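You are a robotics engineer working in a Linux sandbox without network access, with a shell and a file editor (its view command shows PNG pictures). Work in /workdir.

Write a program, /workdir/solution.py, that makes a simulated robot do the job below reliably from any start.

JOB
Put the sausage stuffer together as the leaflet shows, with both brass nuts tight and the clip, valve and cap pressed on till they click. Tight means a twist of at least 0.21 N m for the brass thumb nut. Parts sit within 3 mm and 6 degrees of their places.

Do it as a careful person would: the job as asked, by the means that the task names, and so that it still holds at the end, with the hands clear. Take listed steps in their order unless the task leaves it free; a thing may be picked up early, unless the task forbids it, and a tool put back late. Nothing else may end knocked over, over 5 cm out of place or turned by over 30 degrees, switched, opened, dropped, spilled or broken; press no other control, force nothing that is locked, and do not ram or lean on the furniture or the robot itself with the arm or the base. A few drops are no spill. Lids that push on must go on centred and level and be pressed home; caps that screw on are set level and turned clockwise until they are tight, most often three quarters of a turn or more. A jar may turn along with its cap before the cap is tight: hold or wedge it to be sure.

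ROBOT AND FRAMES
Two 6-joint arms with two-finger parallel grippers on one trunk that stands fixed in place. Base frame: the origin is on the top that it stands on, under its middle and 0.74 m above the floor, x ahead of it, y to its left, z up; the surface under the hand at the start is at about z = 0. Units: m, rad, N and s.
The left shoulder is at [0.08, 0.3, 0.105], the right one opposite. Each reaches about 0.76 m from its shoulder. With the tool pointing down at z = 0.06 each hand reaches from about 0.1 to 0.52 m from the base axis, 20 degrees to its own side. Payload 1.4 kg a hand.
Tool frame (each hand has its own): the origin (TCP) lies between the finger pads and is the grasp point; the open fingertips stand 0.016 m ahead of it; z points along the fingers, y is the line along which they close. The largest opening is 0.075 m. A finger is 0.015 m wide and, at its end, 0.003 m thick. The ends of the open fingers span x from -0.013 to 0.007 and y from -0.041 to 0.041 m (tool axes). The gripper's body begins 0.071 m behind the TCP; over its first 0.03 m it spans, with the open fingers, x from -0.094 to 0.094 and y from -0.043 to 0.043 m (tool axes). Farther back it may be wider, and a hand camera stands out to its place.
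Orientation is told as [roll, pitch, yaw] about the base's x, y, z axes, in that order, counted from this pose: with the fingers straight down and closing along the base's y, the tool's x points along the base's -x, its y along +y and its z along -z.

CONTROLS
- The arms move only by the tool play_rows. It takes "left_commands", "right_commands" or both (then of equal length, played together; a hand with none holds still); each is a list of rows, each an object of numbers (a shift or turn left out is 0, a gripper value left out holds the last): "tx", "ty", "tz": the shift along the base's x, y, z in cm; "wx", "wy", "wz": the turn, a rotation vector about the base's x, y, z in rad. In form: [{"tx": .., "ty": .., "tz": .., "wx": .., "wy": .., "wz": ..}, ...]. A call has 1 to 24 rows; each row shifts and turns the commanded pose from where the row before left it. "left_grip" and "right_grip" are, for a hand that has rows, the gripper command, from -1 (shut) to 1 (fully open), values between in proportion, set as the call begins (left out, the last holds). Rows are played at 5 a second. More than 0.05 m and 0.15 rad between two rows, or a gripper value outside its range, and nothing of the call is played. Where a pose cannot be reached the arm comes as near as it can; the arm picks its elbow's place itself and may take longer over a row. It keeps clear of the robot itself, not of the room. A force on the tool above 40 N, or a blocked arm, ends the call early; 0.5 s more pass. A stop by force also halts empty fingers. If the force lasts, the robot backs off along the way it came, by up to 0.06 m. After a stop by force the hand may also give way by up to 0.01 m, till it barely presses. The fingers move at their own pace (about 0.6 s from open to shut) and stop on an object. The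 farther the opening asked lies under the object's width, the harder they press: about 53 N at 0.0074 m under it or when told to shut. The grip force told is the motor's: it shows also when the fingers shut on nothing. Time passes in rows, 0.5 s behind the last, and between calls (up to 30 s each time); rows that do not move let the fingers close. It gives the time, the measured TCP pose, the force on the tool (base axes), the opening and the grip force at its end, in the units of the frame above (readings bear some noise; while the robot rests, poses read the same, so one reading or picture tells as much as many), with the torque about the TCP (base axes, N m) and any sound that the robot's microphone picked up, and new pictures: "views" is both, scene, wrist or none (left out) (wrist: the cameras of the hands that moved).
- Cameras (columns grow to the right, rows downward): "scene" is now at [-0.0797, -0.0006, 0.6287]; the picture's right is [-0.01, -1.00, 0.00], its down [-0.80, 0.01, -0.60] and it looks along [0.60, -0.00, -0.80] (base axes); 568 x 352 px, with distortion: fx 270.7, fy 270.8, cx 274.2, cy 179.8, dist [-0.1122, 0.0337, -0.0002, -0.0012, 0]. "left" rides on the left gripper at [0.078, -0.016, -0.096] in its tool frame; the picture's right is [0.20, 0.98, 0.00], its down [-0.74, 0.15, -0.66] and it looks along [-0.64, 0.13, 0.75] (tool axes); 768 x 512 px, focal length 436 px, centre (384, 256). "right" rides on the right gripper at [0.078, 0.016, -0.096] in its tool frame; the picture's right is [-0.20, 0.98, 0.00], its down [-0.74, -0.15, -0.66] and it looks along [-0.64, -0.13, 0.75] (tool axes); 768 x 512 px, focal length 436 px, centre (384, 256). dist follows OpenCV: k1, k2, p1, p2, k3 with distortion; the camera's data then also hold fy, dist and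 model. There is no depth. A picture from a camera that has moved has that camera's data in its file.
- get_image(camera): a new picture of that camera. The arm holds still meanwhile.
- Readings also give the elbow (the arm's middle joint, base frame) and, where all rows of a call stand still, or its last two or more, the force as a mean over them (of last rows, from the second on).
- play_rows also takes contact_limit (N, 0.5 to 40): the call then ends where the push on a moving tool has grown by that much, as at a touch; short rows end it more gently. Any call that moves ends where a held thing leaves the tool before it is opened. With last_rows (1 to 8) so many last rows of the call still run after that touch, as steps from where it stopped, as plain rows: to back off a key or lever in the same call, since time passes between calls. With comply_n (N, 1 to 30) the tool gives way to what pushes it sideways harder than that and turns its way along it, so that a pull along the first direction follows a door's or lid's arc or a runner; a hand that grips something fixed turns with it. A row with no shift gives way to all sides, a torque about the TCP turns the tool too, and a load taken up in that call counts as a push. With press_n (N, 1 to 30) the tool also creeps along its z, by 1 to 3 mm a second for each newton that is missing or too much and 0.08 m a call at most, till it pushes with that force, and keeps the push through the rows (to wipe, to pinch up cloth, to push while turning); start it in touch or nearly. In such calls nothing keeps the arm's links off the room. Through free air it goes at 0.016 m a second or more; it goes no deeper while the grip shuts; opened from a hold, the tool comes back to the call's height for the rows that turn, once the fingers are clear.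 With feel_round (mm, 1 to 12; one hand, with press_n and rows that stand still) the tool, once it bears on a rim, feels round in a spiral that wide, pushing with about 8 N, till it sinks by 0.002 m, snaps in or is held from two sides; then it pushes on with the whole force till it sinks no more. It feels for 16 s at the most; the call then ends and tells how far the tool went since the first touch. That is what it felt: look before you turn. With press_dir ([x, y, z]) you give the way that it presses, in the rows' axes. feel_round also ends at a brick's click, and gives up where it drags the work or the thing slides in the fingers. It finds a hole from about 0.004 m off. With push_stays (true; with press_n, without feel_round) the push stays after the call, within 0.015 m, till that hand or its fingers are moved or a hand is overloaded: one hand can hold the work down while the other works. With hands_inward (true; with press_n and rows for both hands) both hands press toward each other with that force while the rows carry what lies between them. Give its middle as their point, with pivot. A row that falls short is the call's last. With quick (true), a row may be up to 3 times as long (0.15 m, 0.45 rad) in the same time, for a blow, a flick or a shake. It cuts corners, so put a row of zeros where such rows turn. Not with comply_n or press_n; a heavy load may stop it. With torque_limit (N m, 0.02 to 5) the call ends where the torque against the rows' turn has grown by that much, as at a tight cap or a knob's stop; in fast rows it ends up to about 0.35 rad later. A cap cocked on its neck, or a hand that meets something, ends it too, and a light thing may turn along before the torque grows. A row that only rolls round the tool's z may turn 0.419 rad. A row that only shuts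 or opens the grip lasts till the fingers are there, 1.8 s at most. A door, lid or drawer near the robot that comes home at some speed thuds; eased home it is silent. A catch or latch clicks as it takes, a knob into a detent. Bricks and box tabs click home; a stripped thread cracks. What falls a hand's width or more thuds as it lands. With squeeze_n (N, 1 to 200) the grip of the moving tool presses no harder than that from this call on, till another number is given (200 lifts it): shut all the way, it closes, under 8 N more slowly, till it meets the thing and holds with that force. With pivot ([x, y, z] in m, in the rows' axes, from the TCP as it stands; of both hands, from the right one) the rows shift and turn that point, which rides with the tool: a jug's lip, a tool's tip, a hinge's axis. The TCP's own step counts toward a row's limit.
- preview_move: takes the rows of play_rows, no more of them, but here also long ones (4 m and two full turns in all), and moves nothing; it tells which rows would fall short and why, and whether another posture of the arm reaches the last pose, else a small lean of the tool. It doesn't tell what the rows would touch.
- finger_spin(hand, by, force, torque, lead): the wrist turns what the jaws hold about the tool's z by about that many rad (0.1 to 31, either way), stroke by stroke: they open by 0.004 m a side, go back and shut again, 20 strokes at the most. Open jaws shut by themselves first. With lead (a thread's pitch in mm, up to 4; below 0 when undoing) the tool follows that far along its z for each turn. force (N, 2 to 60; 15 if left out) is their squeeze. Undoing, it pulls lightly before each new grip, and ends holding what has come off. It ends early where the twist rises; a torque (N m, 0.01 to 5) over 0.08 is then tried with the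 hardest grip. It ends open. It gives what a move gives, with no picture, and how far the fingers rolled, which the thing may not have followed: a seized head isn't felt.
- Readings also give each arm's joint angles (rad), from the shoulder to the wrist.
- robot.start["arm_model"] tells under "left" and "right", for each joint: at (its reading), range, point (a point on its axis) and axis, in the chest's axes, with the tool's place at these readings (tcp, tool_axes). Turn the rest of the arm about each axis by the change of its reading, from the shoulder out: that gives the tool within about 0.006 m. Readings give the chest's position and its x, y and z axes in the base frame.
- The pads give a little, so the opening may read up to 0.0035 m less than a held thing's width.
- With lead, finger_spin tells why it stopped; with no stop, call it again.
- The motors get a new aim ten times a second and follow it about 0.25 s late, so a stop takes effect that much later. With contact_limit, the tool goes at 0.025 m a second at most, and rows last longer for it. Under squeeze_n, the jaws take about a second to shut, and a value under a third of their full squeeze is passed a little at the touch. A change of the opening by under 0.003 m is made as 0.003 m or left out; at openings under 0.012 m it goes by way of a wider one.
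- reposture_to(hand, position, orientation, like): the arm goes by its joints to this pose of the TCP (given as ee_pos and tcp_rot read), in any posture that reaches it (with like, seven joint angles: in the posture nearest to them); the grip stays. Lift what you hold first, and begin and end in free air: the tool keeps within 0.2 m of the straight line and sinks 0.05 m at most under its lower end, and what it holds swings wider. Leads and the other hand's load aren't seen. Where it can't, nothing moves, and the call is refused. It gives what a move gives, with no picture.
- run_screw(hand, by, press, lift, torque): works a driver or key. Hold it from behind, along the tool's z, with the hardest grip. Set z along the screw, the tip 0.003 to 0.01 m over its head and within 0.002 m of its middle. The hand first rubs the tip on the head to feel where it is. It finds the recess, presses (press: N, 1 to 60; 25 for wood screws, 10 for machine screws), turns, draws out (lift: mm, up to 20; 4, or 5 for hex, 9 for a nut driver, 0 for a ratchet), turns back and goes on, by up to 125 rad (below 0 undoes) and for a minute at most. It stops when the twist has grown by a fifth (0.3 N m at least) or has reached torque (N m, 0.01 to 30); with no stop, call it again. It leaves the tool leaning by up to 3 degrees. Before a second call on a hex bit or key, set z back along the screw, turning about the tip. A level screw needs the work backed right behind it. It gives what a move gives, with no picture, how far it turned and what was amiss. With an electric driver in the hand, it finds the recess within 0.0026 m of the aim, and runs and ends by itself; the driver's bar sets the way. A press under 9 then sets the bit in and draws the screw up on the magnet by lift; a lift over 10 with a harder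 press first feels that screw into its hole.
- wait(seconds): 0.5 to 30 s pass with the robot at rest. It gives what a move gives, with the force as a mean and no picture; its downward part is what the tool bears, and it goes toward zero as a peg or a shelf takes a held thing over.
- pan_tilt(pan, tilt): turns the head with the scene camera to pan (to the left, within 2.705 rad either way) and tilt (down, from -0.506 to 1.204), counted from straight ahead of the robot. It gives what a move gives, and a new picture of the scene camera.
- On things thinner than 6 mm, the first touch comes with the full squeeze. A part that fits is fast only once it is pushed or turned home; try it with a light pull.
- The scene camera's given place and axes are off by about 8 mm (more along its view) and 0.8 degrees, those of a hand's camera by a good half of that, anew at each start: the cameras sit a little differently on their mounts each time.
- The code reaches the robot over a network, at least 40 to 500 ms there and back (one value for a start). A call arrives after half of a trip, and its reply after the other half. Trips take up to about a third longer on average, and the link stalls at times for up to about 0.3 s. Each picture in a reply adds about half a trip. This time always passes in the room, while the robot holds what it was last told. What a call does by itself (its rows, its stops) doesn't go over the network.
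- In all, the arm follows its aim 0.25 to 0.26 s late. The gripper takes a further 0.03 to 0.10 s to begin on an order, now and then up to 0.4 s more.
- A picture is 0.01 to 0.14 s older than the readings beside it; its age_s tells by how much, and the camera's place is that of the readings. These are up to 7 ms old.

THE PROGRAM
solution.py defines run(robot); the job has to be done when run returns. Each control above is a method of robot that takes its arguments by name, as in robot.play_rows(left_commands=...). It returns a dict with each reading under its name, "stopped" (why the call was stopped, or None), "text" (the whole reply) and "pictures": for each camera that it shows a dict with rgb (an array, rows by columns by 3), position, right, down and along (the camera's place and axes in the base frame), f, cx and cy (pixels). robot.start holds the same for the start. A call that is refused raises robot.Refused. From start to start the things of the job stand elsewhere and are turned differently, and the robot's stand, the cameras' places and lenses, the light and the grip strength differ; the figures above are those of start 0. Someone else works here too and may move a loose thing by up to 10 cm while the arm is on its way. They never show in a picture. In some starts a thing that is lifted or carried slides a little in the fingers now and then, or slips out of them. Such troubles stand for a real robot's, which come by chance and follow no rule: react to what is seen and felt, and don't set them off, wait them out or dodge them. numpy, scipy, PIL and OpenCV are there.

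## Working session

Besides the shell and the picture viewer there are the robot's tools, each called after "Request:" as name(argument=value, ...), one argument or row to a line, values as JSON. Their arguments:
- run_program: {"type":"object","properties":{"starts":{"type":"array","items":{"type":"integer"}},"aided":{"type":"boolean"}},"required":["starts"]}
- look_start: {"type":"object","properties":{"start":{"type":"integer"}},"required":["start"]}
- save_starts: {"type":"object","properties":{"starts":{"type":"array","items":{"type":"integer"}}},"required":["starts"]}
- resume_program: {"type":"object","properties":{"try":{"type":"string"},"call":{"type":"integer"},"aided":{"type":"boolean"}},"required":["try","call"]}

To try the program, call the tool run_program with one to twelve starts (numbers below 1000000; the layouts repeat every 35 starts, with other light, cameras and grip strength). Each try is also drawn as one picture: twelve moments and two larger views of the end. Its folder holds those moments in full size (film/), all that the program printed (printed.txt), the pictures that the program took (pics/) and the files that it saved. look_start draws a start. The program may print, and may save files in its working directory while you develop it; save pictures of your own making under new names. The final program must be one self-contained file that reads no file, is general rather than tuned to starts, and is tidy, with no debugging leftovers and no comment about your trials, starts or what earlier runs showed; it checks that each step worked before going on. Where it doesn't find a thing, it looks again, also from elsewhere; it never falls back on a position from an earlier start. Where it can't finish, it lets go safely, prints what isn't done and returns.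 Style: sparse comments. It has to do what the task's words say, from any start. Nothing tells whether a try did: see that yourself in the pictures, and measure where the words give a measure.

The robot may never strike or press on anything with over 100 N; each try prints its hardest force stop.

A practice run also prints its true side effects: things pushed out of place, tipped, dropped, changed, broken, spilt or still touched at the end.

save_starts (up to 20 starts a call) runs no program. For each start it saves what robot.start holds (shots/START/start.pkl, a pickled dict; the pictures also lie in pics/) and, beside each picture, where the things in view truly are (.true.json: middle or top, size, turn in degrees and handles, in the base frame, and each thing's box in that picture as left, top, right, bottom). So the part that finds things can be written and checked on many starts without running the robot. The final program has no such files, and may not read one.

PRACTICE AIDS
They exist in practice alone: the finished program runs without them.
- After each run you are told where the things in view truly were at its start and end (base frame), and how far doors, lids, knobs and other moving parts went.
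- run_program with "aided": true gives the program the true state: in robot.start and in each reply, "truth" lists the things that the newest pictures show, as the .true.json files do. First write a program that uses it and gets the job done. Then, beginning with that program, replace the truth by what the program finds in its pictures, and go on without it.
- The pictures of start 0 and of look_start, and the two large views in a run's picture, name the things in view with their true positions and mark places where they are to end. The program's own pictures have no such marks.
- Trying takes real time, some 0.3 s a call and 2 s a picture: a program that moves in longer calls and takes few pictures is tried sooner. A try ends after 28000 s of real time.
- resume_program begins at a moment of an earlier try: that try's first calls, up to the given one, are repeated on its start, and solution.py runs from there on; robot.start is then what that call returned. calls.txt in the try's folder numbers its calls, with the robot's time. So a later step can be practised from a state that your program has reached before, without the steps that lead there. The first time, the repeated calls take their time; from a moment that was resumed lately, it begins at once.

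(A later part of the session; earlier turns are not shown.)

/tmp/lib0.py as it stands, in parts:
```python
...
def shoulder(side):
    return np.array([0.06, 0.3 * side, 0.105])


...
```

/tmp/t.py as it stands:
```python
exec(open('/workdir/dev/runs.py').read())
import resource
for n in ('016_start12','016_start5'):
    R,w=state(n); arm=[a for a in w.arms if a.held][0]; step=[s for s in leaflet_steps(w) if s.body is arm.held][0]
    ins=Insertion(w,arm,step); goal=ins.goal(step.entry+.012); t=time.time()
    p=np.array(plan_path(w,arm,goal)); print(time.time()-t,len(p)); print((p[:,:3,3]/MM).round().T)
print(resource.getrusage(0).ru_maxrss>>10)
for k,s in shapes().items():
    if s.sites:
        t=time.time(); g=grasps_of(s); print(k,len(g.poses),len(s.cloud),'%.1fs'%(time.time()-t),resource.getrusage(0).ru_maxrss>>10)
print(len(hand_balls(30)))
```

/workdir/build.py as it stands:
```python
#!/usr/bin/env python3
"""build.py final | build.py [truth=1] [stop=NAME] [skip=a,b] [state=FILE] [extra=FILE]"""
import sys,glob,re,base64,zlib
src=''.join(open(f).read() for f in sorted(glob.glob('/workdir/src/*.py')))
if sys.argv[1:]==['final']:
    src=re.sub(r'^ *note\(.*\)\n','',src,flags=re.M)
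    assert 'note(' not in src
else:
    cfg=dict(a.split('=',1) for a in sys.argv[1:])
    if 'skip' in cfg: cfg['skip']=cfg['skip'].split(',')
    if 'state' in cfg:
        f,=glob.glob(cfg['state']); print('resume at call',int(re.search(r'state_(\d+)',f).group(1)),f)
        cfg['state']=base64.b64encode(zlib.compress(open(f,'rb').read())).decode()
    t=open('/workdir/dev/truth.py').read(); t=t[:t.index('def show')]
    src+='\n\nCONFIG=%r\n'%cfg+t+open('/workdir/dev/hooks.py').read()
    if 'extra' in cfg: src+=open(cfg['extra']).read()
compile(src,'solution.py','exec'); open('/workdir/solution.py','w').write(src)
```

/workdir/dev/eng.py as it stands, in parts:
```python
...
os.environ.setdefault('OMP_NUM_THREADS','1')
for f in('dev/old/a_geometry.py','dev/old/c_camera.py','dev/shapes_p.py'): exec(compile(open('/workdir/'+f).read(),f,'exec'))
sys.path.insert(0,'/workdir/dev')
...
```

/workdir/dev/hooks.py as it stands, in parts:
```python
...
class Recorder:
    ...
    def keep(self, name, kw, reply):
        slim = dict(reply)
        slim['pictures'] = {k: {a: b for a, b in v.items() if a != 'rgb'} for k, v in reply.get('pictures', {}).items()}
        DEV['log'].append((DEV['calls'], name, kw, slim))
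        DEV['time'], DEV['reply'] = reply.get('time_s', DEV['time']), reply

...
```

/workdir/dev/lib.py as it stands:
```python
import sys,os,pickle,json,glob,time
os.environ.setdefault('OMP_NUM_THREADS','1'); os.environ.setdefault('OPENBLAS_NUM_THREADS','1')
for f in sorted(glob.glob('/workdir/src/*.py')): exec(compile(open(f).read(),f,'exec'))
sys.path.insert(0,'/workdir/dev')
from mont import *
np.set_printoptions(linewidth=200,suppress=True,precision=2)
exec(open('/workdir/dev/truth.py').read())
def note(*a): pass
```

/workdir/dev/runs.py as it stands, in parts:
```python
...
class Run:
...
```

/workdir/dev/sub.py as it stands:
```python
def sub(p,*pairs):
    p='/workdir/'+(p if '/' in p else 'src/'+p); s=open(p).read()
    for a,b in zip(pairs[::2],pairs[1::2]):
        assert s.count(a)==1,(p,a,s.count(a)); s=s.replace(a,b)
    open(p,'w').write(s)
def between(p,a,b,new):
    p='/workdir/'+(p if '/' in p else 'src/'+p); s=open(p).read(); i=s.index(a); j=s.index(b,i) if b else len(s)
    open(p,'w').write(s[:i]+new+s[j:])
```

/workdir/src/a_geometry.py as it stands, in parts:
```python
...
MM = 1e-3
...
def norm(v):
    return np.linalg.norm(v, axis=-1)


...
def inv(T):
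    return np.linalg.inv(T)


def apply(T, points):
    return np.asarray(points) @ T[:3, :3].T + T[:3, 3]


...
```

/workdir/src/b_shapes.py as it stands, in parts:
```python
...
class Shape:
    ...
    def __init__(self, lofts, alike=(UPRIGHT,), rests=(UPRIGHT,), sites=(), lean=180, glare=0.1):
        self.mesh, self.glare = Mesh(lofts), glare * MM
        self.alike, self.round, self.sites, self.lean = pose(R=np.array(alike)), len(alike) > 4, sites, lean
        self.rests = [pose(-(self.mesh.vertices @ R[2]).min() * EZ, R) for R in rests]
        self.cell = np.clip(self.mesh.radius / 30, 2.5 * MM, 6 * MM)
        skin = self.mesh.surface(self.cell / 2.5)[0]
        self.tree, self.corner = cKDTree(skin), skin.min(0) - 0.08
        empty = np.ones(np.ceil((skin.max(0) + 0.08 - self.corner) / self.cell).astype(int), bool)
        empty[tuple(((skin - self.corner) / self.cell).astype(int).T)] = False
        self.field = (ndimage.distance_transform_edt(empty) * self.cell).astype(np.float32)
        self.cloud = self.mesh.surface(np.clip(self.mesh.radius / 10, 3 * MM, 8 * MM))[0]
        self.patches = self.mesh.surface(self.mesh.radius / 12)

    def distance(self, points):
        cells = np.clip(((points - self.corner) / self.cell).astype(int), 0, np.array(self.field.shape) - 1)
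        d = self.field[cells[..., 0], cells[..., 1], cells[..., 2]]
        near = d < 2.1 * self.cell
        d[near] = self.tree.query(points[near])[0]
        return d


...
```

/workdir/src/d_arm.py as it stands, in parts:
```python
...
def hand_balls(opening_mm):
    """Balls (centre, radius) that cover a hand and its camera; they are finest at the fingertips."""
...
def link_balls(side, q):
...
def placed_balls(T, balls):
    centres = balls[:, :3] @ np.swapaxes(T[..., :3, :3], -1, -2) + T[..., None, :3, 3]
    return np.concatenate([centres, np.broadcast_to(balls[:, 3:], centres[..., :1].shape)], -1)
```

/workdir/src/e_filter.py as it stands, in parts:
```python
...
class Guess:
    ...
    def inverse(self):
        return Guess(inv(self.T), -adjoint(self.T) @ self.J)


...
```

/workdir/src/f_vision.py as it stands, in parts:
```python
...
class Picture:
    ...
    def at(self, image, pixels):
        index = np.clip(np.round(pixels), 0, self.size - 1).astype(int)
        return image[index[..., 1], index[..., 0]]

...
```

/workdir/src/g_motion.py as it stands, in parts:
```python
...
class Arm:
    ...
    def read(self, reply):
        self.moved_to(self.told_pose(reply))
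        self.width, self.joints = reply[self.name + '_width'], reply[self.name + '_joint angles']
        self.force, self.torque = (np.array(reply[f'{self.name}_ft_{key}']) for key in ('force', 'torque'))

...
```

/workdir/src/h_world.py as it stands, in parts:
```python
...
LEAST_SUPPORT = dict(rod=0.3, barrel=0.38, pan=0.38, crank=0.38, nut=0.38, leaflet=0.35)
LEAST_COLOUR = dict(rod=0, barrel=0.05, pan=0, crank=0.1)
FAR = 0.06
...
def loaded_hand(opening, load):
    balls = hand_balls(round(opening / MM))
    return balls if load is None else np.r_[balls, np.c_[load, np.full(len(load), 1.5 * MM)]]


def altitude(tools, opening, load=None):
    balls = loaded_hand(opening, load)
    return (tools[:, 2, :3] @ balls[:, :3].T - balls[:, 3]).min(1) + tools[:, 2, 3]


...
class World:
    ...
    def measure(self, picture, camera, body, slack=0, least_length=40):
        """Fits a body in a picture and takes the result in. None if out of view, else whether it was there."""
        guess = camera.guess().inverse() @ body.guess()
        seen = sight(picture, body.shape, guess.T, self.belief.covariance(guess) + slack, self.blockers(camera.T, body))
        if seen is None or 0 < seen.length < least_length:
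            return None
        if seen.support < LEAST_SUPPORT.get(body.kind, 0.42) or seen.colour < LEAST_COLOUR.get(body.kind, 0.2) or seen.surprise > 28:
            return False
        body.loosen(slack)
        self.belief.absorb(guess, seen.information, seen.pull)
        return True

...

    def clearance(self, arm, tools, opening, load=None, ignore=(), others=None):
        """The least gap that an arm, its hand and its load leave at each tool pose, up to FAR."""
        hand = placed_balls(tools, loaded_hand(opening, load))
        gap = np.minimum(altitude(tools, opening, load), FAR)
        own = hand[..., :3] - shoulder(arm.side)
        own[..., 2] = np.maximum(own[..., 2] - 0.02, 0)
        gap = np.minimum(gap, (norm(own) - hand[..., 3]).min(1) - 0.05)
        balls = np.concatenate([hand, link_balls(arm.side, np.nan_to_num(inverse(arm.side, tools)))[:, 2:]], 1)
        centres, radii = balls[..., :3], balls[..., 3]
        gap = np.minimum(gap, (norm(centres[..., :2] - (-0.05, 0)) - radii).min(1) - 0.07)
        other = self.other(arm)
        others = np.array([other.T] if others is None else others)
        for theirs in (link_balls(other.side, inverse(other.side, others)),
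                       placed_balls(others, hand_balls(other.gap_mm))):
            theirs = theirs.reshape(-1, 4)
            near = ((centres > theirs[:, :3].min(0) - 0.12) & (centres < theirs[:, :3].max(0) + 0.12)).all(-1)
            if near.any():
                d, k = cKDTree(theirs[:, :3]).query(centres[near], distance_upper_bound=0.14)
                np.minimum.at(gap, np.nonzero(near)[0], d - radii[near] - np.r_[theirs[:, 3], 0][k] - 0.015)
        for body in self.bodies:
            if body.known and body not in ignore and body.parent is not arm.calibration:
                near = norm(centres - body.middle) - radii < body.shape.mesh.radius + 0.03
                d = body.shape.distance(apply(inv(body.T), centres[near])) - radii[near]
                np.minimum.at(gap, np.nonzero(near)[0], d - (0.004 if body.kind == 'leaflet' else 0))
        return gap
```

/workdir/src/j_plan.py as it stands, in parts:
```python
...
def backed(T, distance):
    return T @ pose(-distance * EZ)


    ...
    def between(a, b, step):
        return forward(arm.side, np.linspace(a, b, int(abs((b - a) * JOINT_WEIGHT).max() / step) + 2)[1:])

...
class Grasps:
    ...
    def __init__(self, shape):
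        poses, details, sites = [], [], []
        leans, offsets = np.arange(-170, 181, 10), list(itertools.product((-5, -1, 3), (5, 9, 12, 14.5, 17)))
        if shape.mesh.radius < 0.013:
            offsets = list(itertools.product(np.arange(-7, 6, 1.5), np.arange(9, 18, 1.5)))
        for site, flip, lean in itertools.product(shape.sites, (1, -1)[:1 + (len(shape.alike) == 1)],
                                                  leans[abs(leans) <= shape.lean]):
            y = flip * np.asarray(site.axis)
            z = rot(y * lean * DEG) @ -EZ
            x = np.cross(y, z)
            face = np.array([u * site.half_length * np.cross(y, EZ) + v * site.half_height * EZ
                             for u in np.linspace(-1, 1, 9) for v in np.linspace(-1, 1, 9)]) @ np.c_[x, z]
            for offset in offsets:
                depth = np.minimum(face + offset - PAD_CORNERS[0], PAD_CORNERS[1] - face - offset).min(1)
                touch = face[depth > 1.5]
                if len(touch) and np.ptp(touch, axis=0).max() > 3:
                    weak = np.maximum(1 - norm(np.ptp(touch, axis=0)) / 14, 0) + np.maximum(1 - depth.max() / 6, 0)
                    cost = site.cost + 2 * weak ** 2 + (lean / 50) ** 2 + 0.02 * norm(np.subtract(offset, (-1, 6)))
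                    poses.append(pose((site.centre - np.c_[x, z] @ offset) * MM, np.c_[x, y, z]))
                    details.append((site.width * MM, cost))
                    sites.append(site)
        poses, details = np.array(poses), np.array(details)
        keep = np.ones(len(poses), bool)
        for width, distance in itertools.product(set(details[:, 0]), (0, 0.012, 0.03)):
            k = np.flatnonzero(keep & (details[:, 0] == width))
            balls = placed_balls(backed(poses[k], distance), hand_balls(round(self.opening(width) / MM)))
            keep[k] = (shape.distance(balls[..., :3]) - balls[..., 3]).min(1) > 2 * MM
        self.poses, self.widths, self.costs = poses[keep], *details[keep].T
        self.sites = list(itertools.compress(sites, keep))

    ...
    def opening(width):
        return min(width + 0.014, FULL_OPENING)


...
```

```bash
cd /workdir; cat > /tmp/e.py <<'E'
exec(open('/workdir/dev/sub.py').read())
between('h_world.py','    def clearance(self',None,'''    def clearance(self, arm, tools, opening, load=None, ignore=(), others=None):
        """The least gap that an arm, its hand and its load leave at each tool pose; wide gaps count as FAR."""
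        if len(tools) > 60:
            return np.concatenate([self.clearance(arm, batch, opening, load, ignore, others)
                                   for batch in np.array_split(tools, len(tools) // 50 + 1)])
        gap = np.minimum(altitude(tools, opening, load), FAR)
        links = link_balls(arm.side, np.nan_to_num(inverse(arm.side, tools)))[:, 2:]
        hand = placed_balls(tools, loaded_hand(opening, load))
        own = hand[..., :3] - shoulder(arm.side)
        own[..., 2] = np.maximum(own[..., 2] - 0.02, 0)
        gap = np.minimum(gap, (norm(own) - hand[..., 3]).min(1) - 0.05)
        balls = np.concatenate([hand, links], 1)
        centres, radii = np.ascontiguousarray(np.moveaxis(balls[..., :3], -1, 0)), balls[..., 3]
        gap = np.minimum(gap, (np.hypot(centres[0] + 0.05, centres[1]) - radii).min(1) - 0.07)
        lows, highs = centres - radii, centres + radii

        def near(points, margin):
            low, high = points.min(0)[:, None] - margin, points.max(0)[:, None] + margin
            rows = np.flatnonzero(((bounds[1] > low) & (bounds[0] < high)).all(0))
            i, j = np.nonzero(((highs[:, rows] > low[..., None]) & (lows[:, rows] < high[..., None])).all(0))
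            return rows[i], centres[:, rows[i], j].T, radii[rows[i], j]

        bounds, other = (lows.min(2), highs.max(2)), self.other(arm)
        others = np.array([other.T] if others is None else others)
        for theirs in (link_balls(other.side, inverse(other.side, others)).reshape(-1, 4),
                       placed_balls(others, hand_balls(other.gap_mm)).reshape(-1, 4)):
            rows, points, sizes = near(theirs[:, :3], theirs[:, 3].max() + 0.04)
            if len(rows):
                d, k = cKDTree(theirs[:, :3]).query(points, distance_upper_bound=0.14)
                np.minimum.at(gap, rows, d - sizes - np.r_[theirs[:, 3], 0][k] - 0.015)
        for body in self.bodies:
            if body.known and body not in ignore and body.parent is not arm.calibration:
                T = body.T
                rows, points, sizes = near(apply(T, body.shape.corners), 0.025)
                if len(rows):
                    d = body.shape.distance(apply(inv(T), points)) - sizes
                    np.minimum.at(gap, rows, d - (0.004 if body.kind == 'leaflet' else 0))
        return gap
''')
sub('b_shapes.py','''        self.patches = self''','''        self.corners = np.array(list(itertools.product(*zip(skin.min(0), skin.max(0)))))
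        self.patches = self''')
sub('a_geometry.py','''    return np.linalg.norm(v, axis=-1)''','''    return np.sqrt(np.einsum('...i,...i->...', v, v))''')
sub('j_plan.py','''            k = np.flatnonzero(keep & (details[:, 0] == width))
            balls = placed_balls(backed(poses[k], distance), hand_balls(round(self.opening(width) / MM)))
            keep[k] = (shape.distance(balls[..., :3]) - balls[..., 3]).min(1) > 2 * MM
''','''            for k in np.array_split(np.flatnonzero(keep & (details[:, 0] == width)), len(poses) // 200 + 1):
                balls = placed_balls(backed(poses[k], distance), hand_balls(round(self.opening(width) / MM)))
                keep[k] = (shape.distance(balls[..., :3]) - balls[..., 3]).min(1) > 2 * MM
''')
sub('h_world.py','seen.support < LEAST_SUPPORT.get(body.kind, 0.42) or seen.colour < LEAST_COLOUR.get(body.kind, 0.2) or seen.surprise > 28:',
 '''(seen.support < LEAST_SUPPORT.get(body.kind, 0.42) or seen.surprise > 28
                or (body.parent is None and seen.colour < LEAST_COLOUR.get(body.kind, 0.2))):''')
E
python3 /tmp/e.py; python3 -m cProfile -s tottime /tmp/t.py | cut -c1-150 | grep -v "^ \[\|^\[\[\|^  3" | head -40
```

```text
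2.5996010303497314 50
   91.  78.  65.  65.  62.  60.  58.  56.  56.  56.  56.]
  148. 150. 153. 153. 138. 124. 109.  95.  81.  68.  54.]]
0.9274008274078369 39
190
barrel 2680 1102 0.0s 190
horn 479 544 0.4s 190
clip 540 508 0.2s 190
piston 2118 1200 1.4s 190
yoke 616 578 0.4s 190
crank 935 434 0.8s 190
rod 310 248 0.2s 190
pan 365 884 0.0s 190
valve 1510 148 0.4s 190
nut 386 460 0.2s 190
cap 440 284 0.2s 190
826
         11558408 function calls (11540628 primitive calls) in 12.134 seconds

   Ordered by: internal time

   ncalls  tottime  percall  cumtime  percall filename:lineno(function)
     1297    2.548    0.002    2.889    0.002 b_shapes.py:33(distance)
    99374    0.906    0.000    2.978    0.000 numeric.py:1556(cross)
   598028    0.753    0.000    1.180    0.000 numeric.py:1420(normalize_axis_tuple)
       11    0.712    0.065    6.924    0.629 j_plan.py:126(__init__)
      103    0.680    0.007    0.680    0.007 {method 'argsort' of 'numpy.ndarray' objects}
     1203    0.587    0.000    0.609    0.001 d_arm.py:99(placed_balls)
   298874    0.493    0.000    1.893    0.000 numeric.py:1482(moveaxis)
  515/337    0.428    0.001    3.311    0.010 h_world.py:128(clearance)
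     6816    0.412    0.000    0.607    0.000 h_world.py:144(near)
    39801    0.394    0.000    0.538    0.000 _index_tricks_impl.py:344(__getitem__)
   168613    0.388    0.000    0.388    0.000 {method 'reduce' of 'numpy.ufunc' objects}
     2217    0.265    0.000    0.270    0.000 _methods.py:98(_clip)
2056470/2055145    0.147    0.000    0.148    0.000 {built-in method builtins.len}
  1196056    0.146    0.000    0.217    0.000 numeric.py:1469(<genexpr>)
       14    0.142    0.010    0.142    0.010 {built-in method scipy.ndimage._nd_image.euclidean_feature_transform}
   217094    0.134    0.000    0.134    0.000 {method 'astype' of 'numpy.ndarray' objects}
    38445    0.123    0.000    0.123    0.000 {built-in method numpy._core._multiarray_umath.c_einsum}
       99    0.122    0.001    0.942    0.010 a_geometry.py:202(surface)
```

```bash
cd /workdir; ./build.py truth=1 "stop=second nut" strokes=14
```

```text
(no output)
```

Request:
run_program(
  starts=[12,9,5,3],
  aided=true,
)

```text
start 12: the program ran to its end; ended at 327 s after 140 calls; force stops 0; side effects: st horn is still touched; picture: runs/017_start12/film.png
truly, at the start (base frame, m): stuffer frame middle [0.345, 0.057, 0.086], turned -89.0 degrees; drip pan middle [0.388, 0.44, 0.007], turned -89.0 degrees; filled barrel middle [0.425, 0.221, 0.048], turned -92.0 degrees; stuffing horn middle [0.271, 0.289, 0.012], turned -89.0 degrees; piston middle [0.481, 0.39, 0.018], turned -8.0 degrees; gear yoke middle [0.286, -0.17, 0.023], turned -19.0 degrees; toothed rod middle [0.444, -0.099, 0.075], turned -83.0 degrees; crank middle [0.207, -0.305, 0.01], turned 164.0 degrees; horn clip middle [0.315, 0.374, 0.009], turned 25.0 degrees; air valve middle [0.377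, -0.269, 0.007], turned -173.0 degrees; brass thumb nut middle [0.322, -0.311, 0.009], turned 77.0 degrees; brass thumb nut middle [0.451, -0.192, 0.019], turned -19.0 degrees; rod cap middle [0.491, -0.253, 0.021], turned 58.0 degrees; parts board middle [0.457, -0.203, 0.017], turned -83.0 degrees; drying arm middle [0.398, -0.497, 0.019], turned -90.0 degrees; drying arm middle [0.438, -0.497, 0.019], turned -90.0 degrees
truly, at the end (base frame, m): stuffer frame middle [0.345, 0.057, 0.086], turned -89.0 degrees; drip pan middle [0.276, 0.056, 0.022], turned 91.0 degrees; filled barrel middle [0.382, 0.058, 0.063], turned -88.0 degrees; stuffing horn middle [0.273, 0.29, 0.036], turned -89.0 degrees; piston middle [0.481, 0.39, 0.018], turned -8.0 degrees; gear yoke middle [0.286, -0.17, 0.023], turned -19.0 degrees; toothed rod middle [0.444, -0.099, 0.075], turned -83.0 degrees; crank middle [0.207, -0.305, 0.01], turned 164.0 degrees; horn clip middle [0.315, 0.374, 0.009], turned 25.0 degrees; air valve middle [0.377, -0.269, 0.007], turned -173.0 degrees; brass thumb nut middle [0.322, -0.311, 0.009], turned 77.0 degrees; brass thumb nut middle [0.451, -0.192, 0.019], turned -19.0 degrees; rod cap middle [0.491, -0.253, 0.021], turned 58.0 degrees; orange screw cap middle [0.153, 0.535, 0.008], turned -90.0 degrees; broccoli rabe bundle middle [0.393, 0.555, 0.026], turned 50.0 degrees; serving board middle [0.323, 0.625, 0.006], turned -90.0 degrees
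<run_path>.Trouble: the horn cannot be put there as it is held
calls 140 robot 327s real 332s cpu 27s MB 261

start 9: the program ran to its end; ended at 203 s after 91 calls; force stops 0; side effects: st barrel is still touched; picture: runs/017_start9/film.png
truly, at the start (base frame, m): stuffer frame middle [0.401, -0.036, 0.086], turned -91.0 degrees; drip pan middle [0.155, 0.016, 0.007], turned 147.0 degrees; filled barrel middle [0.463, 0.134, 0.048], turned -108.0 degrees; stuffing horn middle [0.393, 0.282, 0.012], turned -57.0 degrees; piston middle [0.617, 0.2, 0.018], turned 6.0 degrees; gear yoke middle [0.211, -0.249, 0.023], turned -82.0 degrees; toothed rod middle [0.433, -0.264, 0.075], turned -91.0 degrees; crank middle [0.322, -0.415, 0.01], turned -71.0 degrees; horn clip middle [0.169, 0.233, 0.009], turned -3.0 degrees; air valve middle [0.365, -0.179, 0.007], turned -93.0 degrees; brass thumb nut middle [0.522, -0.358, 0.009], turned 83.0 degrees; brass thumb nut middle [0.628, -0.397, 0.009], turned -165.0 degrees; rod cap middle [0.506, -0.286, 0.011], turned -112.0 degrees; parts board middle [0.43, -0.369, 0.017], turned -92.0 degrees; broccoli rabe bundle middle [0.393, 0.455, 0.026], turned 50.0 degrees; broccoli rabe bundle middle [0.323, 0.455, 0.026], turned -20.0 degrees
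truly, at the end (base frame, m): stuffer frame middle [0.401, -0.036, 0.086], turned -91.0 degrees; drip pan middle [0.332, -0.038, 0.024], turned 89.0 degrees; filled barrel middle [0.457, 0.139, 0.07], turned -103.0 degrees; stuffing horn middle [0.393, 0.282, 0.012], turned -57.0 degrees; gear yoke middle [0.211, -0.249, 0.023], turned -82.0 degrees; toothed rod middle [0.433, -0.264, 0.075], turned -91.0 degrees; crank middle [0.322, -0.415, 0.01], turned -71.0 degrees; horn clip middle [0.169, 0.233, 0.009], turned -3.0 degrees; air valve middle [0.365, -0.179, 0.007], turned -93.0 degrees; brass thumb nut middle [0.522, -0.358, 0.009], turned 83.0 degrees; brass thumb nut middle [0.628, -0.397, 0.009], turned -165.0 degrees; rod cap middle [0.506, -0.286, 0.011], turned -112.0 degrees; leaflet middle [0.645, -0.103, 0.133], turned -92.0 degrees; serving board middle [0.323, 0.525, 0.006], turned -90.0 degrees; orange screw cap middle [0.153, 0.435, 0.008], turned -90.0 degrees; drying arm middle [0.278, -0.597, 0.019], turned -90.0 degrees
<run_path>.Trouble: a pose is out of reach
calls 91 robot 203s real 181s cpu 16s MB 253

start 5: the program ran to its end; ended at 204 s after 90 calls; force stops 0; side effects: st barrel is still touched; picture: runs/017_start5/film.png
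truly, at the start (base frame, m): stuffer frame middle [0.39, -0.047, 0.086], turned -90.0 degrees; drip pan middle [0.126, -0.08, 0.007], turned 173.0 degrees; filled barrel middle [0.469, 0.15, 0.048], turned -73.0 degrees; stuffing horn middle [0.208, 0.207, 0.012], turned -57.0 degrees; piston middle [0.405, 0.268, 0.018], turned -160.0 degrees; gear yoke middle [0.228, -0.24, 0.023], turned 156.0 degrees; toothed rod middle [0.438, -0.22, 0.075], turned -90.0 degrees; crank middle [0.329, -0.385, 0.01], turned 3.0 degrees; horn clip middle [0.204, 0.047, 0.009], turned 18.0 degrees; air valve middle [0.456, -0.349, 0.017], turned 125.0 degrees; brass thumb nut middle [0.535, -0.259, 0.009], turned 178.0 degrees; brass thumb nut middle [0.603, -0.351, 0.009], turned 6.0 degrees; rod cap middle [0.357, -0.231, 0.011], turned 12.0 degrees; parts board middle [0.438, -0.325, 0.017], turned -90.0 degrees; broccoli rabe bundle middle [0.393, 0.455, 0.026], turned 50.0 degrees; broccoli rabe bundle middle [0.323, 0.455, 0.026], turned -20.0 degrees
truly, at the end (base frame, m): stuffer frame middle [0.39, -0.047, 0.086], turned -90.0 degrees; drip pan middle [0.319, -0.047, 0.022], turned 90.0 degrees; filled barrel middle [0.461, 0.153, 0.071], turned -67.0 degrees; stuffing horn middle [0.208, 0.207, 0.012], turned -57.0 degrees; piston middle [0.405, 0.268, 0.018], turned -160.0 degrees; gear yoke middle [0.228, -0.24, 0.023], turned 156.0 degrees; toothed rod middle [0.438, -0.22, 0.075], turned -90.0 degrees; crank middle [0.329, -0.385, 0.01], turned 3.0 degrees; horn clip middle [0.204, 0.047, 0.009], turned 18.0 degrees; air valve middle [0.456, -0.349, 0.017], turned 125.0 degrees; brass thumb nut middle [0.535, -0.259, 0.009], turned 178.0 degrees; brass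 thumb nut middle [0.603, -0.351, 0.009], turned 6.0 degrees; rod cap middle [0.357, -0.231, 0.011], turned 12.0 degrees; leaflet middle [0.645, -0.011, 0.133], turned -90.0 degrees; drying arm middle [0.278, -0.597, 0.019], turned -90.0 degrees; drying arm middle [0.318, -0.597, 0.019], turned -90.0 degrees
<run_path>.Trouble: a pose is out of reach
calls 90 robot 204s real 170s cpu 16s MB 256

start 3: the program ran to its end; ended at 512 s after 262 calls; force stops 0; side effects: st valve is still touched; picture: runs/017_start3/film.png
truly, at the start (base frame, m): stuffer frame middle [0.411, 0.058, 0.086], turned -92.0 degrees; drip pan middle [0.311, 0.224, 0.007], turned -118.0 degrees; filled barrel middle [0.43, 0.242, 0.048], turned -123.0 degrees; stuffing horn middle [0.27, 0.318, 0.012], turned -111.0 degrees; piston middle [0.29, 0.42, 0.018], turned -160.0 degrees; gear yoke middle [0.147, 0.025, 0.023], turned -68.0 degrees; toothed rod middle [0.432, -0.118, 0.075], turned -92.0 degrees; crank middle [0.323, -0.106, 0.01], turned -104.0 degrees; horn clip middle [0.131, 0.183, 0.009], turned 159.0 degrees; air valve middle [0.419, -0.38, 0.007], turned 142.0 degrees; brass thumb nut middle [0.231, -0.152, 0.009], turned 43.0 degrees; brass thumb nut middle [0.433, -0.227, 0.019], turned 25.0 degrees; rod cap middle [0.503, -0.238, 0.011], turned -83.0 degrees; parts board middle [0.428, -0.223, 0.017], turned -92.0 degrees; drying arm middle [0.398, -0.497, 0.019], turned -90.0 degrees; drying arm middle [0.438, -0.497, 0.019], turned -90.0 degrees
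truly, at the end (base frame, m): stuffer frame middle [0.411, 0.058, 0.086], turned -92.0 degrees; drip pan middle [0.34, 0.06, 0.022], turned -92.0 degrees; filled barrel middle [0.45, 0.056, 0.063], turned -91.0 degrees; stuffing horn middle [0.368, 0.059, 0.037], turned -92.0 degrees; piston middle [0.454, 0.058, 0.126], turned -95.0 degrees; gear yoke middle [0.144, 0.024, 0.023], turned -67.0 degrees; toothed rod middle [0.432, -0.118, 0.075], turned -92.0 degrees; crank middle [0.323, -0.106, 0.01], turned -104.0 degrees; horn clip middle [0.408, 0.057, 0.056], turned 88.0 degrees; air valve middle [0.419, -0.381, 0.034], turned 37.0 degrees; brass thumb nut middle [0.231, -0.152, 0.009], turned 43.0 degrees; brass thumb nut middle [0.433, -0.227, 0.019], turned 25.0 degrees; rod cap middle [0.503, -0.238, 0.011], turned -83.0 degrees; drying arm middle [0.438, -0.497, 0.019], turned -90.0 degrees; drying arm middle [0.398, -0.497, 0.019], turned -90.0 degrees; dowel rest middle [0.378, -0.497, 0.009], turned -90.0 degrees
<run_path>.Trouble: the valve cannot be put there as it is held
calls 258 robot 512s real 528s cpu 44s MB 304
```

```bash
cd /workdir; cat > dev/l.sh <<'E'
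#!/bin/bash
# l.sh RUN [from-pattern] [all]
f=$(ls -d /workdir/runs/$1*|head -1)/log.txt
if [ -n "$3" ]; then cat $f; else grep -v "saw \|found \|^ *\^\|^ *~\|^    [a-zA-Z_]" $f; fi | sed -n "/${2:-.}/,\$p" | sed 's/File "solution.py", //' | cut -c1-170
E
chmod +x dev/l.sh; dev/l.sh 017_start3; for s in 9 5; do dev/l.sh 017_start$s "= barrel"; done;  dev/l.sh 017_start12 "= horn"
```

```text
#5 18s       MISSED horn sup 0.65 col 0.01 len 79 sur 0.5 
#35 112s ===== drip pan
#35 112s move pan left False
#37 117s pick pan [0.0 0.0 0.0 | -0.0 -0.0 -0.1]
#39 120s pick pan [-0.1 0.3 0.1 | -0.0 -0.0 -0.2]
#42 125s at grasp [-0.14  1.12 -0.09]
#43 126s width 48.80 50
#51 141s look drip pan [-0.5 -0.3 10.6 | 0.4 -0.3 0.1]
#54 144s look drip pan [1.0 1.5 8.4 | 0.7 -0.4 0.1]
#57 147s look drip pan [-0.6 -0.4 0.2 | 0.2 0.2 0.0]
#57 147s probe False [-0.6 -0.4 0.2 | 0.2 0.2 0.0] in by 2.97
#58 149s slid False [-0.1 0.2 0.3 | 0.2 0.2 0.0]
#60 153s pressed 5 [-0.4 0.3 0.5 | 0.2 0.3 0.0] 0 [-0.7  0.7  1.3]
#62 153s look drip pan [-0.7 -0.2 0.2 | 0.2 0.3 0.1]
#66 158s look drip pan [-0.6 -0.0 -0.4 | 0.0 0.2 0.1]
#67 163s ===== barrel
#67 163s move barrel left False
#69 171s pick barrel [0.5 -0.2 -0.3 | 0.5 0.0 0.8]
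#71 173s pick barrel [0.5 -0.1 -0.3 | 0.7 0.0 1.2]
#73 177s at grasp [-0.12 -0.04  0.57]
#74 178s width 3.50 2.20
#85 202s look barrel [1.1 -1.8 17.5 | -0.3 -0.2 -0.0]
#88 205s look barrel [0.9 -0.7 15.4 | -0.3 -0.3 -0.1]
#91 208s look barrel [0.9 0.2 6.4 | 0.1 -0.3 -0.1]
#91 208s probe False [0.9 0.2 6.4 | 0.1 -0.3 -0.1] in by 5.59
#92 211s slid False [0.5 0.5 -0.4 | 0.1 -0.1 -0.1]
#94 214s pressed 8 [1.3 2.0 -1.6 | 0.7 -0.4 -0.1] 0 [-3.9  3.6 -1.9]
#96 214s look barrel [1.2 1.7 -0.4 | 0.6 -0.4 -0.1]
#100 220s look barrel [1.1 1.2 -0.6 | 0.2 -0.2 0.3]
#102 228s ===== horn
#102 228s move horn left False
#105 236s pick horn [0.0 0.3 -0.0 | 0.2 -0.0 0.1]
#108 240s pick horn [0.0 0.2 0.1 | 0.2 -0.2 0.3]
#113 247s at grasp [ 0.69 -0.61  0.99]
#114 248s width 20.70 21
#124 270s       MISSED horn sup 0.38 col 0.28 len 389 sur 1.3 
#124 270s look horn [-18.9 7.0 47.7 | 0.1 1.2 2.6]
#127 274s look horn [-7.3 7.0 41.6 | 1.1 -1.0 1.5]
#130 279s look horn [-3.7 5.4 33.9 | 0.7 -1.3 1.1]
#130 279s probe False [-3.7 5.4 33.9 | 0.7 -1.3 1.1] in by 0.07
#134 282s look horn [-1.0 3.6 43.9 | 0.5 -0.5 0.4]
#137 285s look horn [-2.7 1.7 37.8 | 0.3 -0.3 0.4]
#140 289s look horn [-1.1 0.8 31.1 | 0.5 -0.3 0.2]
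#140 289s probe False [-1.1 0.8 31.1 | 0.5 -0.3 0.2] in by 2.86
#141 293s slid False [-1.6 -0.1 3.6 | 1.0 -0.7 0.1]
#143 296s pressed 5 [-1.6 -2.3 -2.9 | 7.6 -0.5 1.7] 0 [ 1.2  0.7 11.6]
#144 296s       MISSED frame sup 0.37 col 0.62 len 3523 sur 8.8 
#144 296s       MISSED horn sup 0.25 col 0.27 len 536 sur 6.7 
#144 296s       MISSED horn sup 0.19 col 0.30 len 770 sur 5.4 
#145 296s       MISSED horn sup 0.24 col 0.32 len 273 sur 0.3 
#145 296s look horn [-1.9 0.2 -1.5 | 0.2 -0.5 1.6]
#149 302s       MISSED yoke sup 0.16 col 0.28 len 243 sur 0.0 
#149 302s look horn [-1.1 0.0 -1.8 | -1.3 0.3 1.6]
#150 308s ===== clip
#150 308s move clip right False
#155 327s       MISSED piston sup 0.26 col 0.48 len 588 sur 0.5 
#155 327s       MISSED clip sup 0.23 col 0.47 len 426 sur 0.2 
#155 327s pick clip [-3.2 -3.7 1.7 | 0.2 -0.2 0.4]
#157 329s pick clip [-2.0 -2.6 0.9 | -0.4 -0.6 -0.2]
#159 333s at grasp [ 1.06 -0.14  0.22]
#160 335s width 51.10 52
#168 352s       MISSED rod sup 0.28 col 0.49 len 138 sur 0.0 
#169 352s       MISSED yoke sup 0.63 col 0.19 len 295 sur 1.7 
#169 352s       MISSED pan sup 0.35 col 0.45 len 402 sur 0.7 
#169 352s look clip [-1.1 -2.6 16.2 | -0.5 0.1 -0.2]
#172 355s look clip [-0.7 0.1 11.7 | -0.4 0.2 0.1]
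#173 358s    reply: stopped in row 5 (right hand): the force on the tool changed by as much as was asked; the commanded pose now lies on the row's line, as far along as t
#176 358s       MISSED yoke sup 0.66 col 0.18 len 302 sur 0.2 
#176 358s       MISSED pan sup 0.36 col 0.44 len 396 sur 0.2 
#176 358s look clip [-0.8 0.3 9.0 | -0.3 0.0 0.1]
#176 358s probe True [-0.8 0.3 9.0 | -0.3 0.0 0.1] in by -0.14
#180 362s look clip [-0.9 0.1 15.1 | -0.0 0.2 0.2]
#182 365s       MISSED pan sup 0.29 col 0.85 len 275 sur 0.2 
#183 365s       MISSED yoke sup 0.65 col 0.16 len 302 sur 0.3 
#183 365s look clip [-0.0 -0.6 13.6 | -0.2 0.1 0.2]
#184 368s    reply: stopped in row 10 (right hand): the force on the tool changed by as much as was asked; the commanded pose now lies on the row's line, as far along as 
#187 369s look clip [0.4 -0.7 9.7 | 0.3 0.1 0.2]
#187 369s probe True [0.4 -0.7 9.7 | 0.3 0.1 0.2] in by -0.80
#188 374s    reply: the right tool went since the first touch: [0.0011, 0.0013, -0.0067] / stopped in row 3 (right hand): it sank and bears again, or is held from two sid
#189 375s felt [0.7 1.3 2.0 | 1.1 0.2 0.1]
#190 376s slid False [-0.1 0.4 2.8 | 0.7 0.3 0.2]
#191 379s    reply: heard: snap
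#192 380s pressed 28 [1.9 0.8 -1.2 | 1.5 0.6 0.3] 1 [-6.1 -5.   5.8]
#194 380s       MISSED yoke sup 0.68 col 0.17 len 303 sur 0.9 
#194 380s look clip [0.1 -0.3 1.1 | 1.6 0.8 0.4]
#197 385s       MISSED pan sup 0.34 col 0.75 len 396 sur 0.8 
#198 385s       MISSED yoke sup 0.63 col 0.14 len 317 sur 0.9 
#198 385s       MISSED rod sup 0.27 col 0.76 len 121 sur 0.0 
#198 385s look clip [0.1 -0.3 0.7 | 0.8 0.2 0.7]
#200 393s ===== piston
#200 393s move piston left False
#204 407s       MISSED yoke sup 0.38 col 0.30 len 144 sur 4.9 
#204 407s pick piston [-0.0 -0.3 -0.0 | 0.2 -0.0 0.3]
#207 411s pick piston [-0.6 -0.1 0.2 | 0.3 -0.0 0.3]
#209 415s at grasp [ 0.6  -0.   -0.77]
#210 416s width 20.30 22
#212 418s       MISSED barrel sup 0.34 col 0.09 len 174 sur 0.1 
#221 440s look piston [-1.5 -9.0 31.2 | -2.4 -0.6 -0.6]
#224 443s look piston [-5.0 -8.9 25.5 | -2.4 0.2 -0.3]
#225 445s    reply: stopped in row 5 (left hand): the force on the tool changed by as much as was asked; the commanded pose now lies on the row's line, as far along as th
#227 445s look piston [-4.9 -8.6 25.4 | -2.2 0.1 -0.3]
#227 445s probe True [-4.9 -8.6 25.4 | -2.2 0.1 -0.3] in by -3.52
#231 448s look piston [-2.8 -5.4 28.8 | -1.5 -0.2 -0.3]
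#234 451s look piston [-4.7 -8.8 22.7 | -2.3 0.5 -0.3]
#235 454s    reply: stopped in row 7 (left hand): the force on the tool changed by as much as was asked; the commanded pose now lies on the row's line, as far along as th
#237 454s look piston [-5.0 -8.6 22.3 | -1.4 0.5 -0.4]
#237 454s probe True [-5.0 -8.6 22.3 | -1.4 0.5 -0.4] in by -0.37
#238 473s    reply: the left tool went since the first touch: [0.0002, 0.0, 0.0]
#238 473s felt [-5.9 -7.2 21.1 | -0.9 0.6 -0.3]
#239 474s slid False [-5.9 -7.2 21.1 | -0.9 0.6 -0.3]
#240 475s pressed 15 [-5.9 -7.2 21.1 | -0.9 0.6 -0.3] 1 [-3.4  1.5  3.1]
#242 475s look piston [-4.9 -8.1 22.2 | -0.9 0.6 -0.5]
#245 480s       MISSED piston sup 0.19 col 0.76 len 1962 sur 18.6 
#246 480s look piston [-5.5 -10.5 19.5 | -15.6 8.4 -1.9]
#247 487s ===== valve
#247 487s move valve right True
#251 502s pick valve [-3.6 -0.4 0.6 | 0.1 0.0 0.4]
#253 505s pick valve [-3.7 -0.4 0.6 | 0.1 0.0 0.5]
#255 508s at grasp [-0.3   0.81 -0.19]
#256 510s width 12.90 14
#258 512s TROUBLE the valve cannot be put there as it is held
#258 512s Traceback (most recent call last):
  line 2058, in run
  line 1878, in run
  line 2034, in do_step
  line 1862, in do_step
  line 1709, in put_down
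  line 1690, in best_turn
<run_path>.Trouble: the valve cannot be put there as it is held

#80 179s ===== barrel
#80 179s move barrel left False
#84 194s pick barrel [1.0 -0.1 -0.4 | 0.5 -0.0 1.3]
#86 196s pick barrel [0.6 -0.2 -0.2 | 0.5 -0.0 1.3]
#88 200s at grasp [-0.89  0.13  0.64]
#89 201s width 3.10 2.20
#91 203s TROUBLE a pose is out of reach
#91 203s Traceback (most recent call last):
  line 2058, in run
  line 1878, in run
  line 2034, in do_step
  line 1859, in do_step
  line 1816, in run
  line 1755, in hover
  line 1595, in travel
  line 1002, in follow
  line 1007, in steer
<run_path>.Trouble: a pose is out of reach

#67 163s ===== barrel
#67 163s move barrel left False
#71 179s       MISSED barrel sup 0.58 col 0.65 len 1884 sur 35.4 
#71 179s pick barrel [1.8 -0.9 -0.7 | 0.7 0.0 1.1]
#73 181s pick barrel [1.2 -0.8 -0.4 | 0.8 -0.0 0.9]
#76 187s    reply: stopped in row 7 (left hand): the force on the tool changed by as much as was asked; the commanded pose now lies on the row's line, as far along as the
#78 189s    reply: stopped in row 2 (left hand): the force on the tool changed by as much as was asked; the commanded pose now lies on the row's line, as far along as the
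#79 190s at grasp [-2.69  0.77 20.89]
#79 190s TROUBLE the fingers did not get round the barrel
#81 192s move barrel left False
#83 194s pick barrel [-0.1 0.2 0.2 | -0.0 -0.0 -0.0]
#85 197s pick barrel [-0.6 0.1 0.5 | -0.1 -0.1 -0.2]
#87 201s at grasp [0.01 0.01 0.95]
#88 202s width 3.30 2.20
#90 204s TROUBLE a pose is out of reach
#90 204s Traceback (most recent call last):
  line 2058, in run
  line 1878, in run
  line 2034, in do_step
  line 1859, in do_step
  line 1816, in run
  line 1755, in hover
  line 1595, in travel
  line 1002, in follow
  line 1007, in steer
<run_path>.Trouble: a pose is out of reach

#131 311s ===== horn
#131 311s move horn left False
#133 317s pick horn [0.2 -0.3 -0.0 | 0.0 -0.0 0.0]
#135 320s pick horn [0.1 -0.4 0.0 | -0.0 -0.1 0.0]
#137 324s at grasp [ 0.7  -0.5  -0.57]
#138 325s width 19.10 21
#140 327s TROUBLE the horn cannot be put there as it is held
#140 327s Traceback (most recent call last):
  line 2058, in run
  line 1878, in run
  line 2034, in do_step
  line 1859, in do_step
  line 1739, in __init__
  line 1690, in best_turn
<run_path>.Trouble: the horn cannot be put there as it is held
```

```bash
cd /workdir; cat dev/j.py; dev/l.sh 017_start3 "#115 " all | head -50; cat > /tmp/t.py <<'E'
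exec(open('/workdir/dev/runs.py').read())
R=Run('017_start3')
for c in list(range(116,132))+list(range(213,230)):
    name,kw,r=R.byc[c]
    print(c,name,kw.get('camera',''),[ (k[0],len(v)) for k,v in kw.items() if 'commands' in k],np.array(r['left_joint angles']),np.array(r['left_ee_pos'])*1e3,np.array(r['left_ft_force']))
E
python3 /tmp/t.py
```

```text
exec(open('/workdir/dev/runs.py').read())
R=Run(sys.argv[1])
def told(r,n):
    a,b,c=r[n+'_tcp_rot']; return pose(r[n+'_ee_pos'],rz(c)@ry(b)@rx(a)@TOOL_DOWN)
lo,hi=int(sys.argv[2]),int(sys.argv[3])
C={n:told(R.log[0][3],n) for n in('left','right')}; q0={n:inverse(1 if n=='left' else -1,C[n]) for n in C}
for c,name,kw,r in R.log[1:]:
    if name!='play_rows': continue
    for n,side in (('left',1),('right',-1)):
        if n+'_commands' not in kw: continue
        a0=inverse(side,C[n])
        for row in kw[n+'_commands']:
            C[n]=pose(C[n][:3,3]+np.array([row.get(k,0) for k in('tx','ty','tz')])/100,rot([row.get(k,0) for k in('wx','wy','wz')])@C[n][:3,:3])
        q=inverse(side,told(r,n)); a=inverse(side,C[n])
        f=lambda v:' '.join('%6.1f'%np.clip(x*1e3,-999,999) for x in v)
        if lo<=c<=hi: print('%3d %s n%2d'%(c,n[0],len(kw[n+'_commands'])),'da',f(a-a0),'| dq',f(q-q0[n]),'| lag',f(a-q),'S' if r['stopped'] else '', 'P' if 'press_n' in kw else '','c' if 'contact_limit' in kw else '','g' if n+'_grip' in kw else '')
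        q0[n]=q
        if r['stopped'] or 'press_n' in kw: C[n]=told(r,n)Traceback (most recent call last):
  File "/tmp/t.py", line 5, in <module>
    print(c,name,kw.get('camera',''),[ (k[0],len(v)) for k,v in kw.items() if 'commands' in k],np.array(r['left_joint angles']),np.array(r['left_ee_pos'])*1e3,np.array(r['left_ft_force']))
                                                                                                        ~^^^^^^^^^^^^^^^^^^^^^
KeyError: 'left_joint angles'
```

```bash
cd /workdir; cat > dev/c.py <<'E'
exec(open('/workdir/dev/runs.py').read())
R=Run(sys.argv[1]); n=sys.argv[2]
for c in range(int(sys.argv[3]),int(sys.argv[4])+1):
    name,kw,r=R.byc[c]
    if name=='get_image' : print(c,'img',kw['camera']); continue
    if n+'_joint angles' not in r: print(c,name); continue
    print(c,name[:6],[(k[0],len(v)) for k,v in kw.items() if 'commands' in k],{k:v for k,v in kw.items() if np.isscalar(v)},np.array(r[n+'_joint angles']),(np.array(r[n+'_ee_pos'])*1e3).round(1),'F',np.array(r[n+'_ft_force']),'T',np.array(r[n+'_ft_torque']),'S' if r['stopped'] else '')
E
python3 dev/c.py 017_start3 left 116 131;python3 dev/c.py 017_start3 left 213 229; grep -A60 "^#116 " runs/017_start3/log.txt | grep -v "frame\|pan\|yoke\|board\|rod\|piston\|leaflet\|crank\|clip\|cap\|nut" | head -30
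```

```text
116 img left
117 play_r [('l', 24)] {} [ 0.35 -0.15  0.    2.09  0.61  1.63  0.25] [368.4 188.2 109.1] F [-3.6  2.6 -2.6] T [-0.03 -0.03 -0.03] 
118 play_r [('l', 15)] {} [0.65 0.09 0.   1.87 0.6  1.9  0.56] [392.3  88.5 110. ] F [-0.2 -0.3  2.9] T [0.03 0.04 0.03] 
119 img left
120 play_r [('r', 21)] {} [0.65 0.09 0.   1.87 0.6  1.9  0.56] [392.2  88.6 109.6] F [-0.8  0.2  0.9] T [0.04 0.04 0.07] 
121 play_r [('l', 6)] {} [0.7  0.13 0.   1.9  0.56 2.   0.59] [393.   83.8  94.2] F [-3.1  4.   2.6] T [-0.05  0.   -0.06] 
122 play_r [('l', 5)] {} [0.72 0.14 0.   1.9  0.54 2.02 0.61] [391.5  74.2  92. ] F [-5.2  5.4 -1.5] T [ 0.02  0.03 -0.01] 
123 img left
124 img right
125 play_r [('l', 13)] {} [0.73 0.14 0.   1.93 0.47 2.   0.61] [391.1  65.3  85.3] F [ 1.5 -0.9  1. ] T [0.06 0.06 0.03] 
126 img left
127 img right
128 play_r [('l', 13)] {'contact_limit': 7} [0.74 0.15 0.   1.95 0.45 2.   0.61] [389.5  61.8  77.8] F [0.  0.4 2.2] T [0.03 0.06 0.04] 
129 img left
130 img right
131 play_r [('l', 3)] {} [0.74 0.15 0.   1.9  0.5  2.   0.61] [390.3  59.7  89.9] F [-1.1  1.1 -2.7] T [-0.13 -0.01  0.  ] 
213 play_r [('l', 24)] {} [ 0.17  0.14  0.    1.28  1.23  1.46 -0.49] [423.6 240.7 231.2] F [-3.9  1.5 -5.2] T [-0.04 -0.05 -0.03] 
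214 play_r [('l', 24)] {} [0.61 0.52 0.   0.93 1.28 1.88 0.68] [444.7  60.2 187.9] F [-6.6  5.1 -5.5] T [-0.04  0.   -0.07] 
215 play_r [('l', 4)] {} [0.61 0.58 0.   0.95 1.28 1.92 0.8 ] [449.8  59.6 159.6] F [0.5 0.4 1.3] T [-0.07  0.   -0.08] 
216 img left
217 play_r [('r', 20)] {} [0.61 0.58 0.   0.95 1.28 1.92 0.8 ] [449.4  60.  159.3] F [-0.9  1.1  0.5] T [-0.04  0.02 -0.09] 
218 play_r [('l', 3)] {} [0.61 0.58 0.   0.95 1.28 1.93 0.8 ] [450.1  59.9 158.3] F [-5.6  5.6 -3.5] T [-0.04  0.01 -0.06] 
219 play_r [('l', 3)] {} [0.61 0.58 0.   0.94 1.28 1.93 0.8 ] [450.8  60.5 158.2] F [-7.3  5.8 -5.2] T [-0.09  0.03 -0.08] 
220 img left
221 img right
222 play_r [('l', 7)] {} [0.61 0.57 0.   0.98 1.26 1.94 0.8 ] [450.9  63.1 153.4] F [ 6.1 -5.8  2.5] T [ 0.03  0.08 -0.04] 
223 img left
224 img right
225 play_r [('l', 11)] {'contact_limit': 7} [0.61 0.57 0.   0.99 1.25 1.94 0.8 ] [451.7  64.  152.4] F [-5.   3.8 -5.4] T [-0.04 -0.08  0.  ] S
226 img left
227 img right
228 play_r [('l', 3)] {} [0.61 0.57 0.   0.98 1.25 1.94 0.8 ] [451.7  61.6 154.3] F [ 2.1 -0.9  1. ] T [-0.03  0.1  -0.08] 
229 play_r [('l', 3)] {} [0.61 0.58 0.   0.97 1.25 1.94 0.8 ] [453.5  60.8 155.7] F [-6.7  6.2 -4.2] T [-0.04  0.03 -0.01] 
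#116 251s       saw horn sup 0.65 col 0.13 len 900 sur 1.0 [-0.7 0.0 -0.4 | 0.0 -0.6 1.2]
#119 260s       saw horn sup 0.62 col 0.43 len 900 sur 0.3 [0.1 -0.2 0.2 | 0.1 0.2 -0.0]
#123 270s       saw barrel sup 0.55 col 0.18 len 2058 sur 8.9 [-0.2 -0.0 0.0 | 0.0 0.1 -0.0]
#123 270s       saw horn sup 0.65 col 0.32 len 896 sur 0.3 [-0.0 -0.0 -0.1 | 0.1 0.1 0.0]
#124 270s       saw barrel sup 0.63 col 0.11 len 1423 sur 13.0 [0.1 0.0 0.1 | 0.0 -0.0 -0.1]
#124 270s       MISSED horn sup 0.38 col 0.28 len 389 sur 1.3 
#124 270s       saw horn sup 0.78 col 0.23 len 381 sur 0.4 [-1.4 -0.1 0.9 | -0.2 1.0 0.4]
#124 270s look horn [-18.9 7.0 47.7 | 0.1 1.2 2.6]
#126 274s       saw barrel sup 0.51 col 0.25 len 1583 sur 11.8 [-0.2 -0.0 -0.0 | 0.0 0.1 -0.1]
#126 274s       saw horn sup 0.64 col 0.34 len 901 sur 8.6 [1.2 -0.1 -0.5 | 0.1 -0.1 -0.3]
#127 274s       saw barrel sup 0.66 col 0.10 len 1396 sur 3.3 [0.1 0.0 -0.0 | -0.0 -0.0 -0.1]
#127 274s       saw horn sup 0.70 col 0.22 len 393 sur 2.3 [-0.1 0.1 0.3 | -0.1 -0.0 0.0]
#127 274s look horn [-7.3 7.0 41.6 | 1.1 -1.0 1.5]
#129 279s       saw barrel sup 0.57 col 0.26 len 1442 sur 8.7 [-0.1 -0.0 -0.0 | 0.0 0.1 -0.0]
#129 279s       saw horn sup 0.64 col 0.36 len 896 sur 2.8 [0.1 0.0 -0.3 | 0.0 -0.2 -0.1]
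#130 279s       saw barrel sup 0.66 col 0.11 len 1355 sur 2.7 [0.0 0.0 -0.0 | -0.0 -0.0 -0.0]
#130 279s       saw horn sup 0.72 col 0.27 len 460 sur 2.1 [-0.1 -0.3 0.3 | -0.1 0.1 -0.0]
#130 279s look horn [-3.7 5.4 33.9 | 0.7 -1.3 1.1]
#130 279s probe False [-3.7 5.4 33.9 | 0.7 -1.3 1.1] in by 0.07
#133 282s       saw barrel sup 0.51 col 0.19 len 1753 sur 9.1 [-0.1 -0.0 -0.0 | -0.0 0.0 0.0]
#133 282s       saw horn sup 0.65 col 0.33 len 900 sur 1.6 [0.1 0.0 -0.2 | 0.0 -0.1 0.0]
#134 282s       saw barrel sup 0.64 col 0.11 len 1397 sur 4.2 [0.0 0.0 -0.0 | 0.0 -0.0 -0.0]
#134 282s       saw horn sup 0.77 col 0.26 len 468 sur 1.1 [-0.1 -0.0 0.2 | -0.0 -0.0 0.0]
#134 282s look horn [-1.0 3.6 43.9 | 0.5 -0.5 0.4]
#136 285s       saw barrel sup 0.54 col 0.23 len 1402 sur 11.4 [-0.1 -0.0 -0.0 | 0.0 0.0 -0.0]
#136 285s       saw horn sup 0.65 col 0.37 len 900 sur 1.1 [0.0 0.0 -0.1 | 0.0 -0.0 -0.0]
#137 285s       saw barrel sup 0.65 col 0.13 len 1429 sur 4.7 [0.0 0.0 -0.0 | -0.0 -0.0 -0.0]
#137 285s       saw horn sup 0.76 col 0.26 len 462 sur 1.4 [-0.1 -0.1 0.2 | -0.1 0.0 0.0]
#137 285s look horn [-2.7 1.7 37.8 | 0.3 -0.3 0.4]
#139 289s       saw barrel sup 0.60 col 0.25 len 1254 sur 11.1 [-0.1 -0.0 -0.0 | -0.0 0.0 -0.0]
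```

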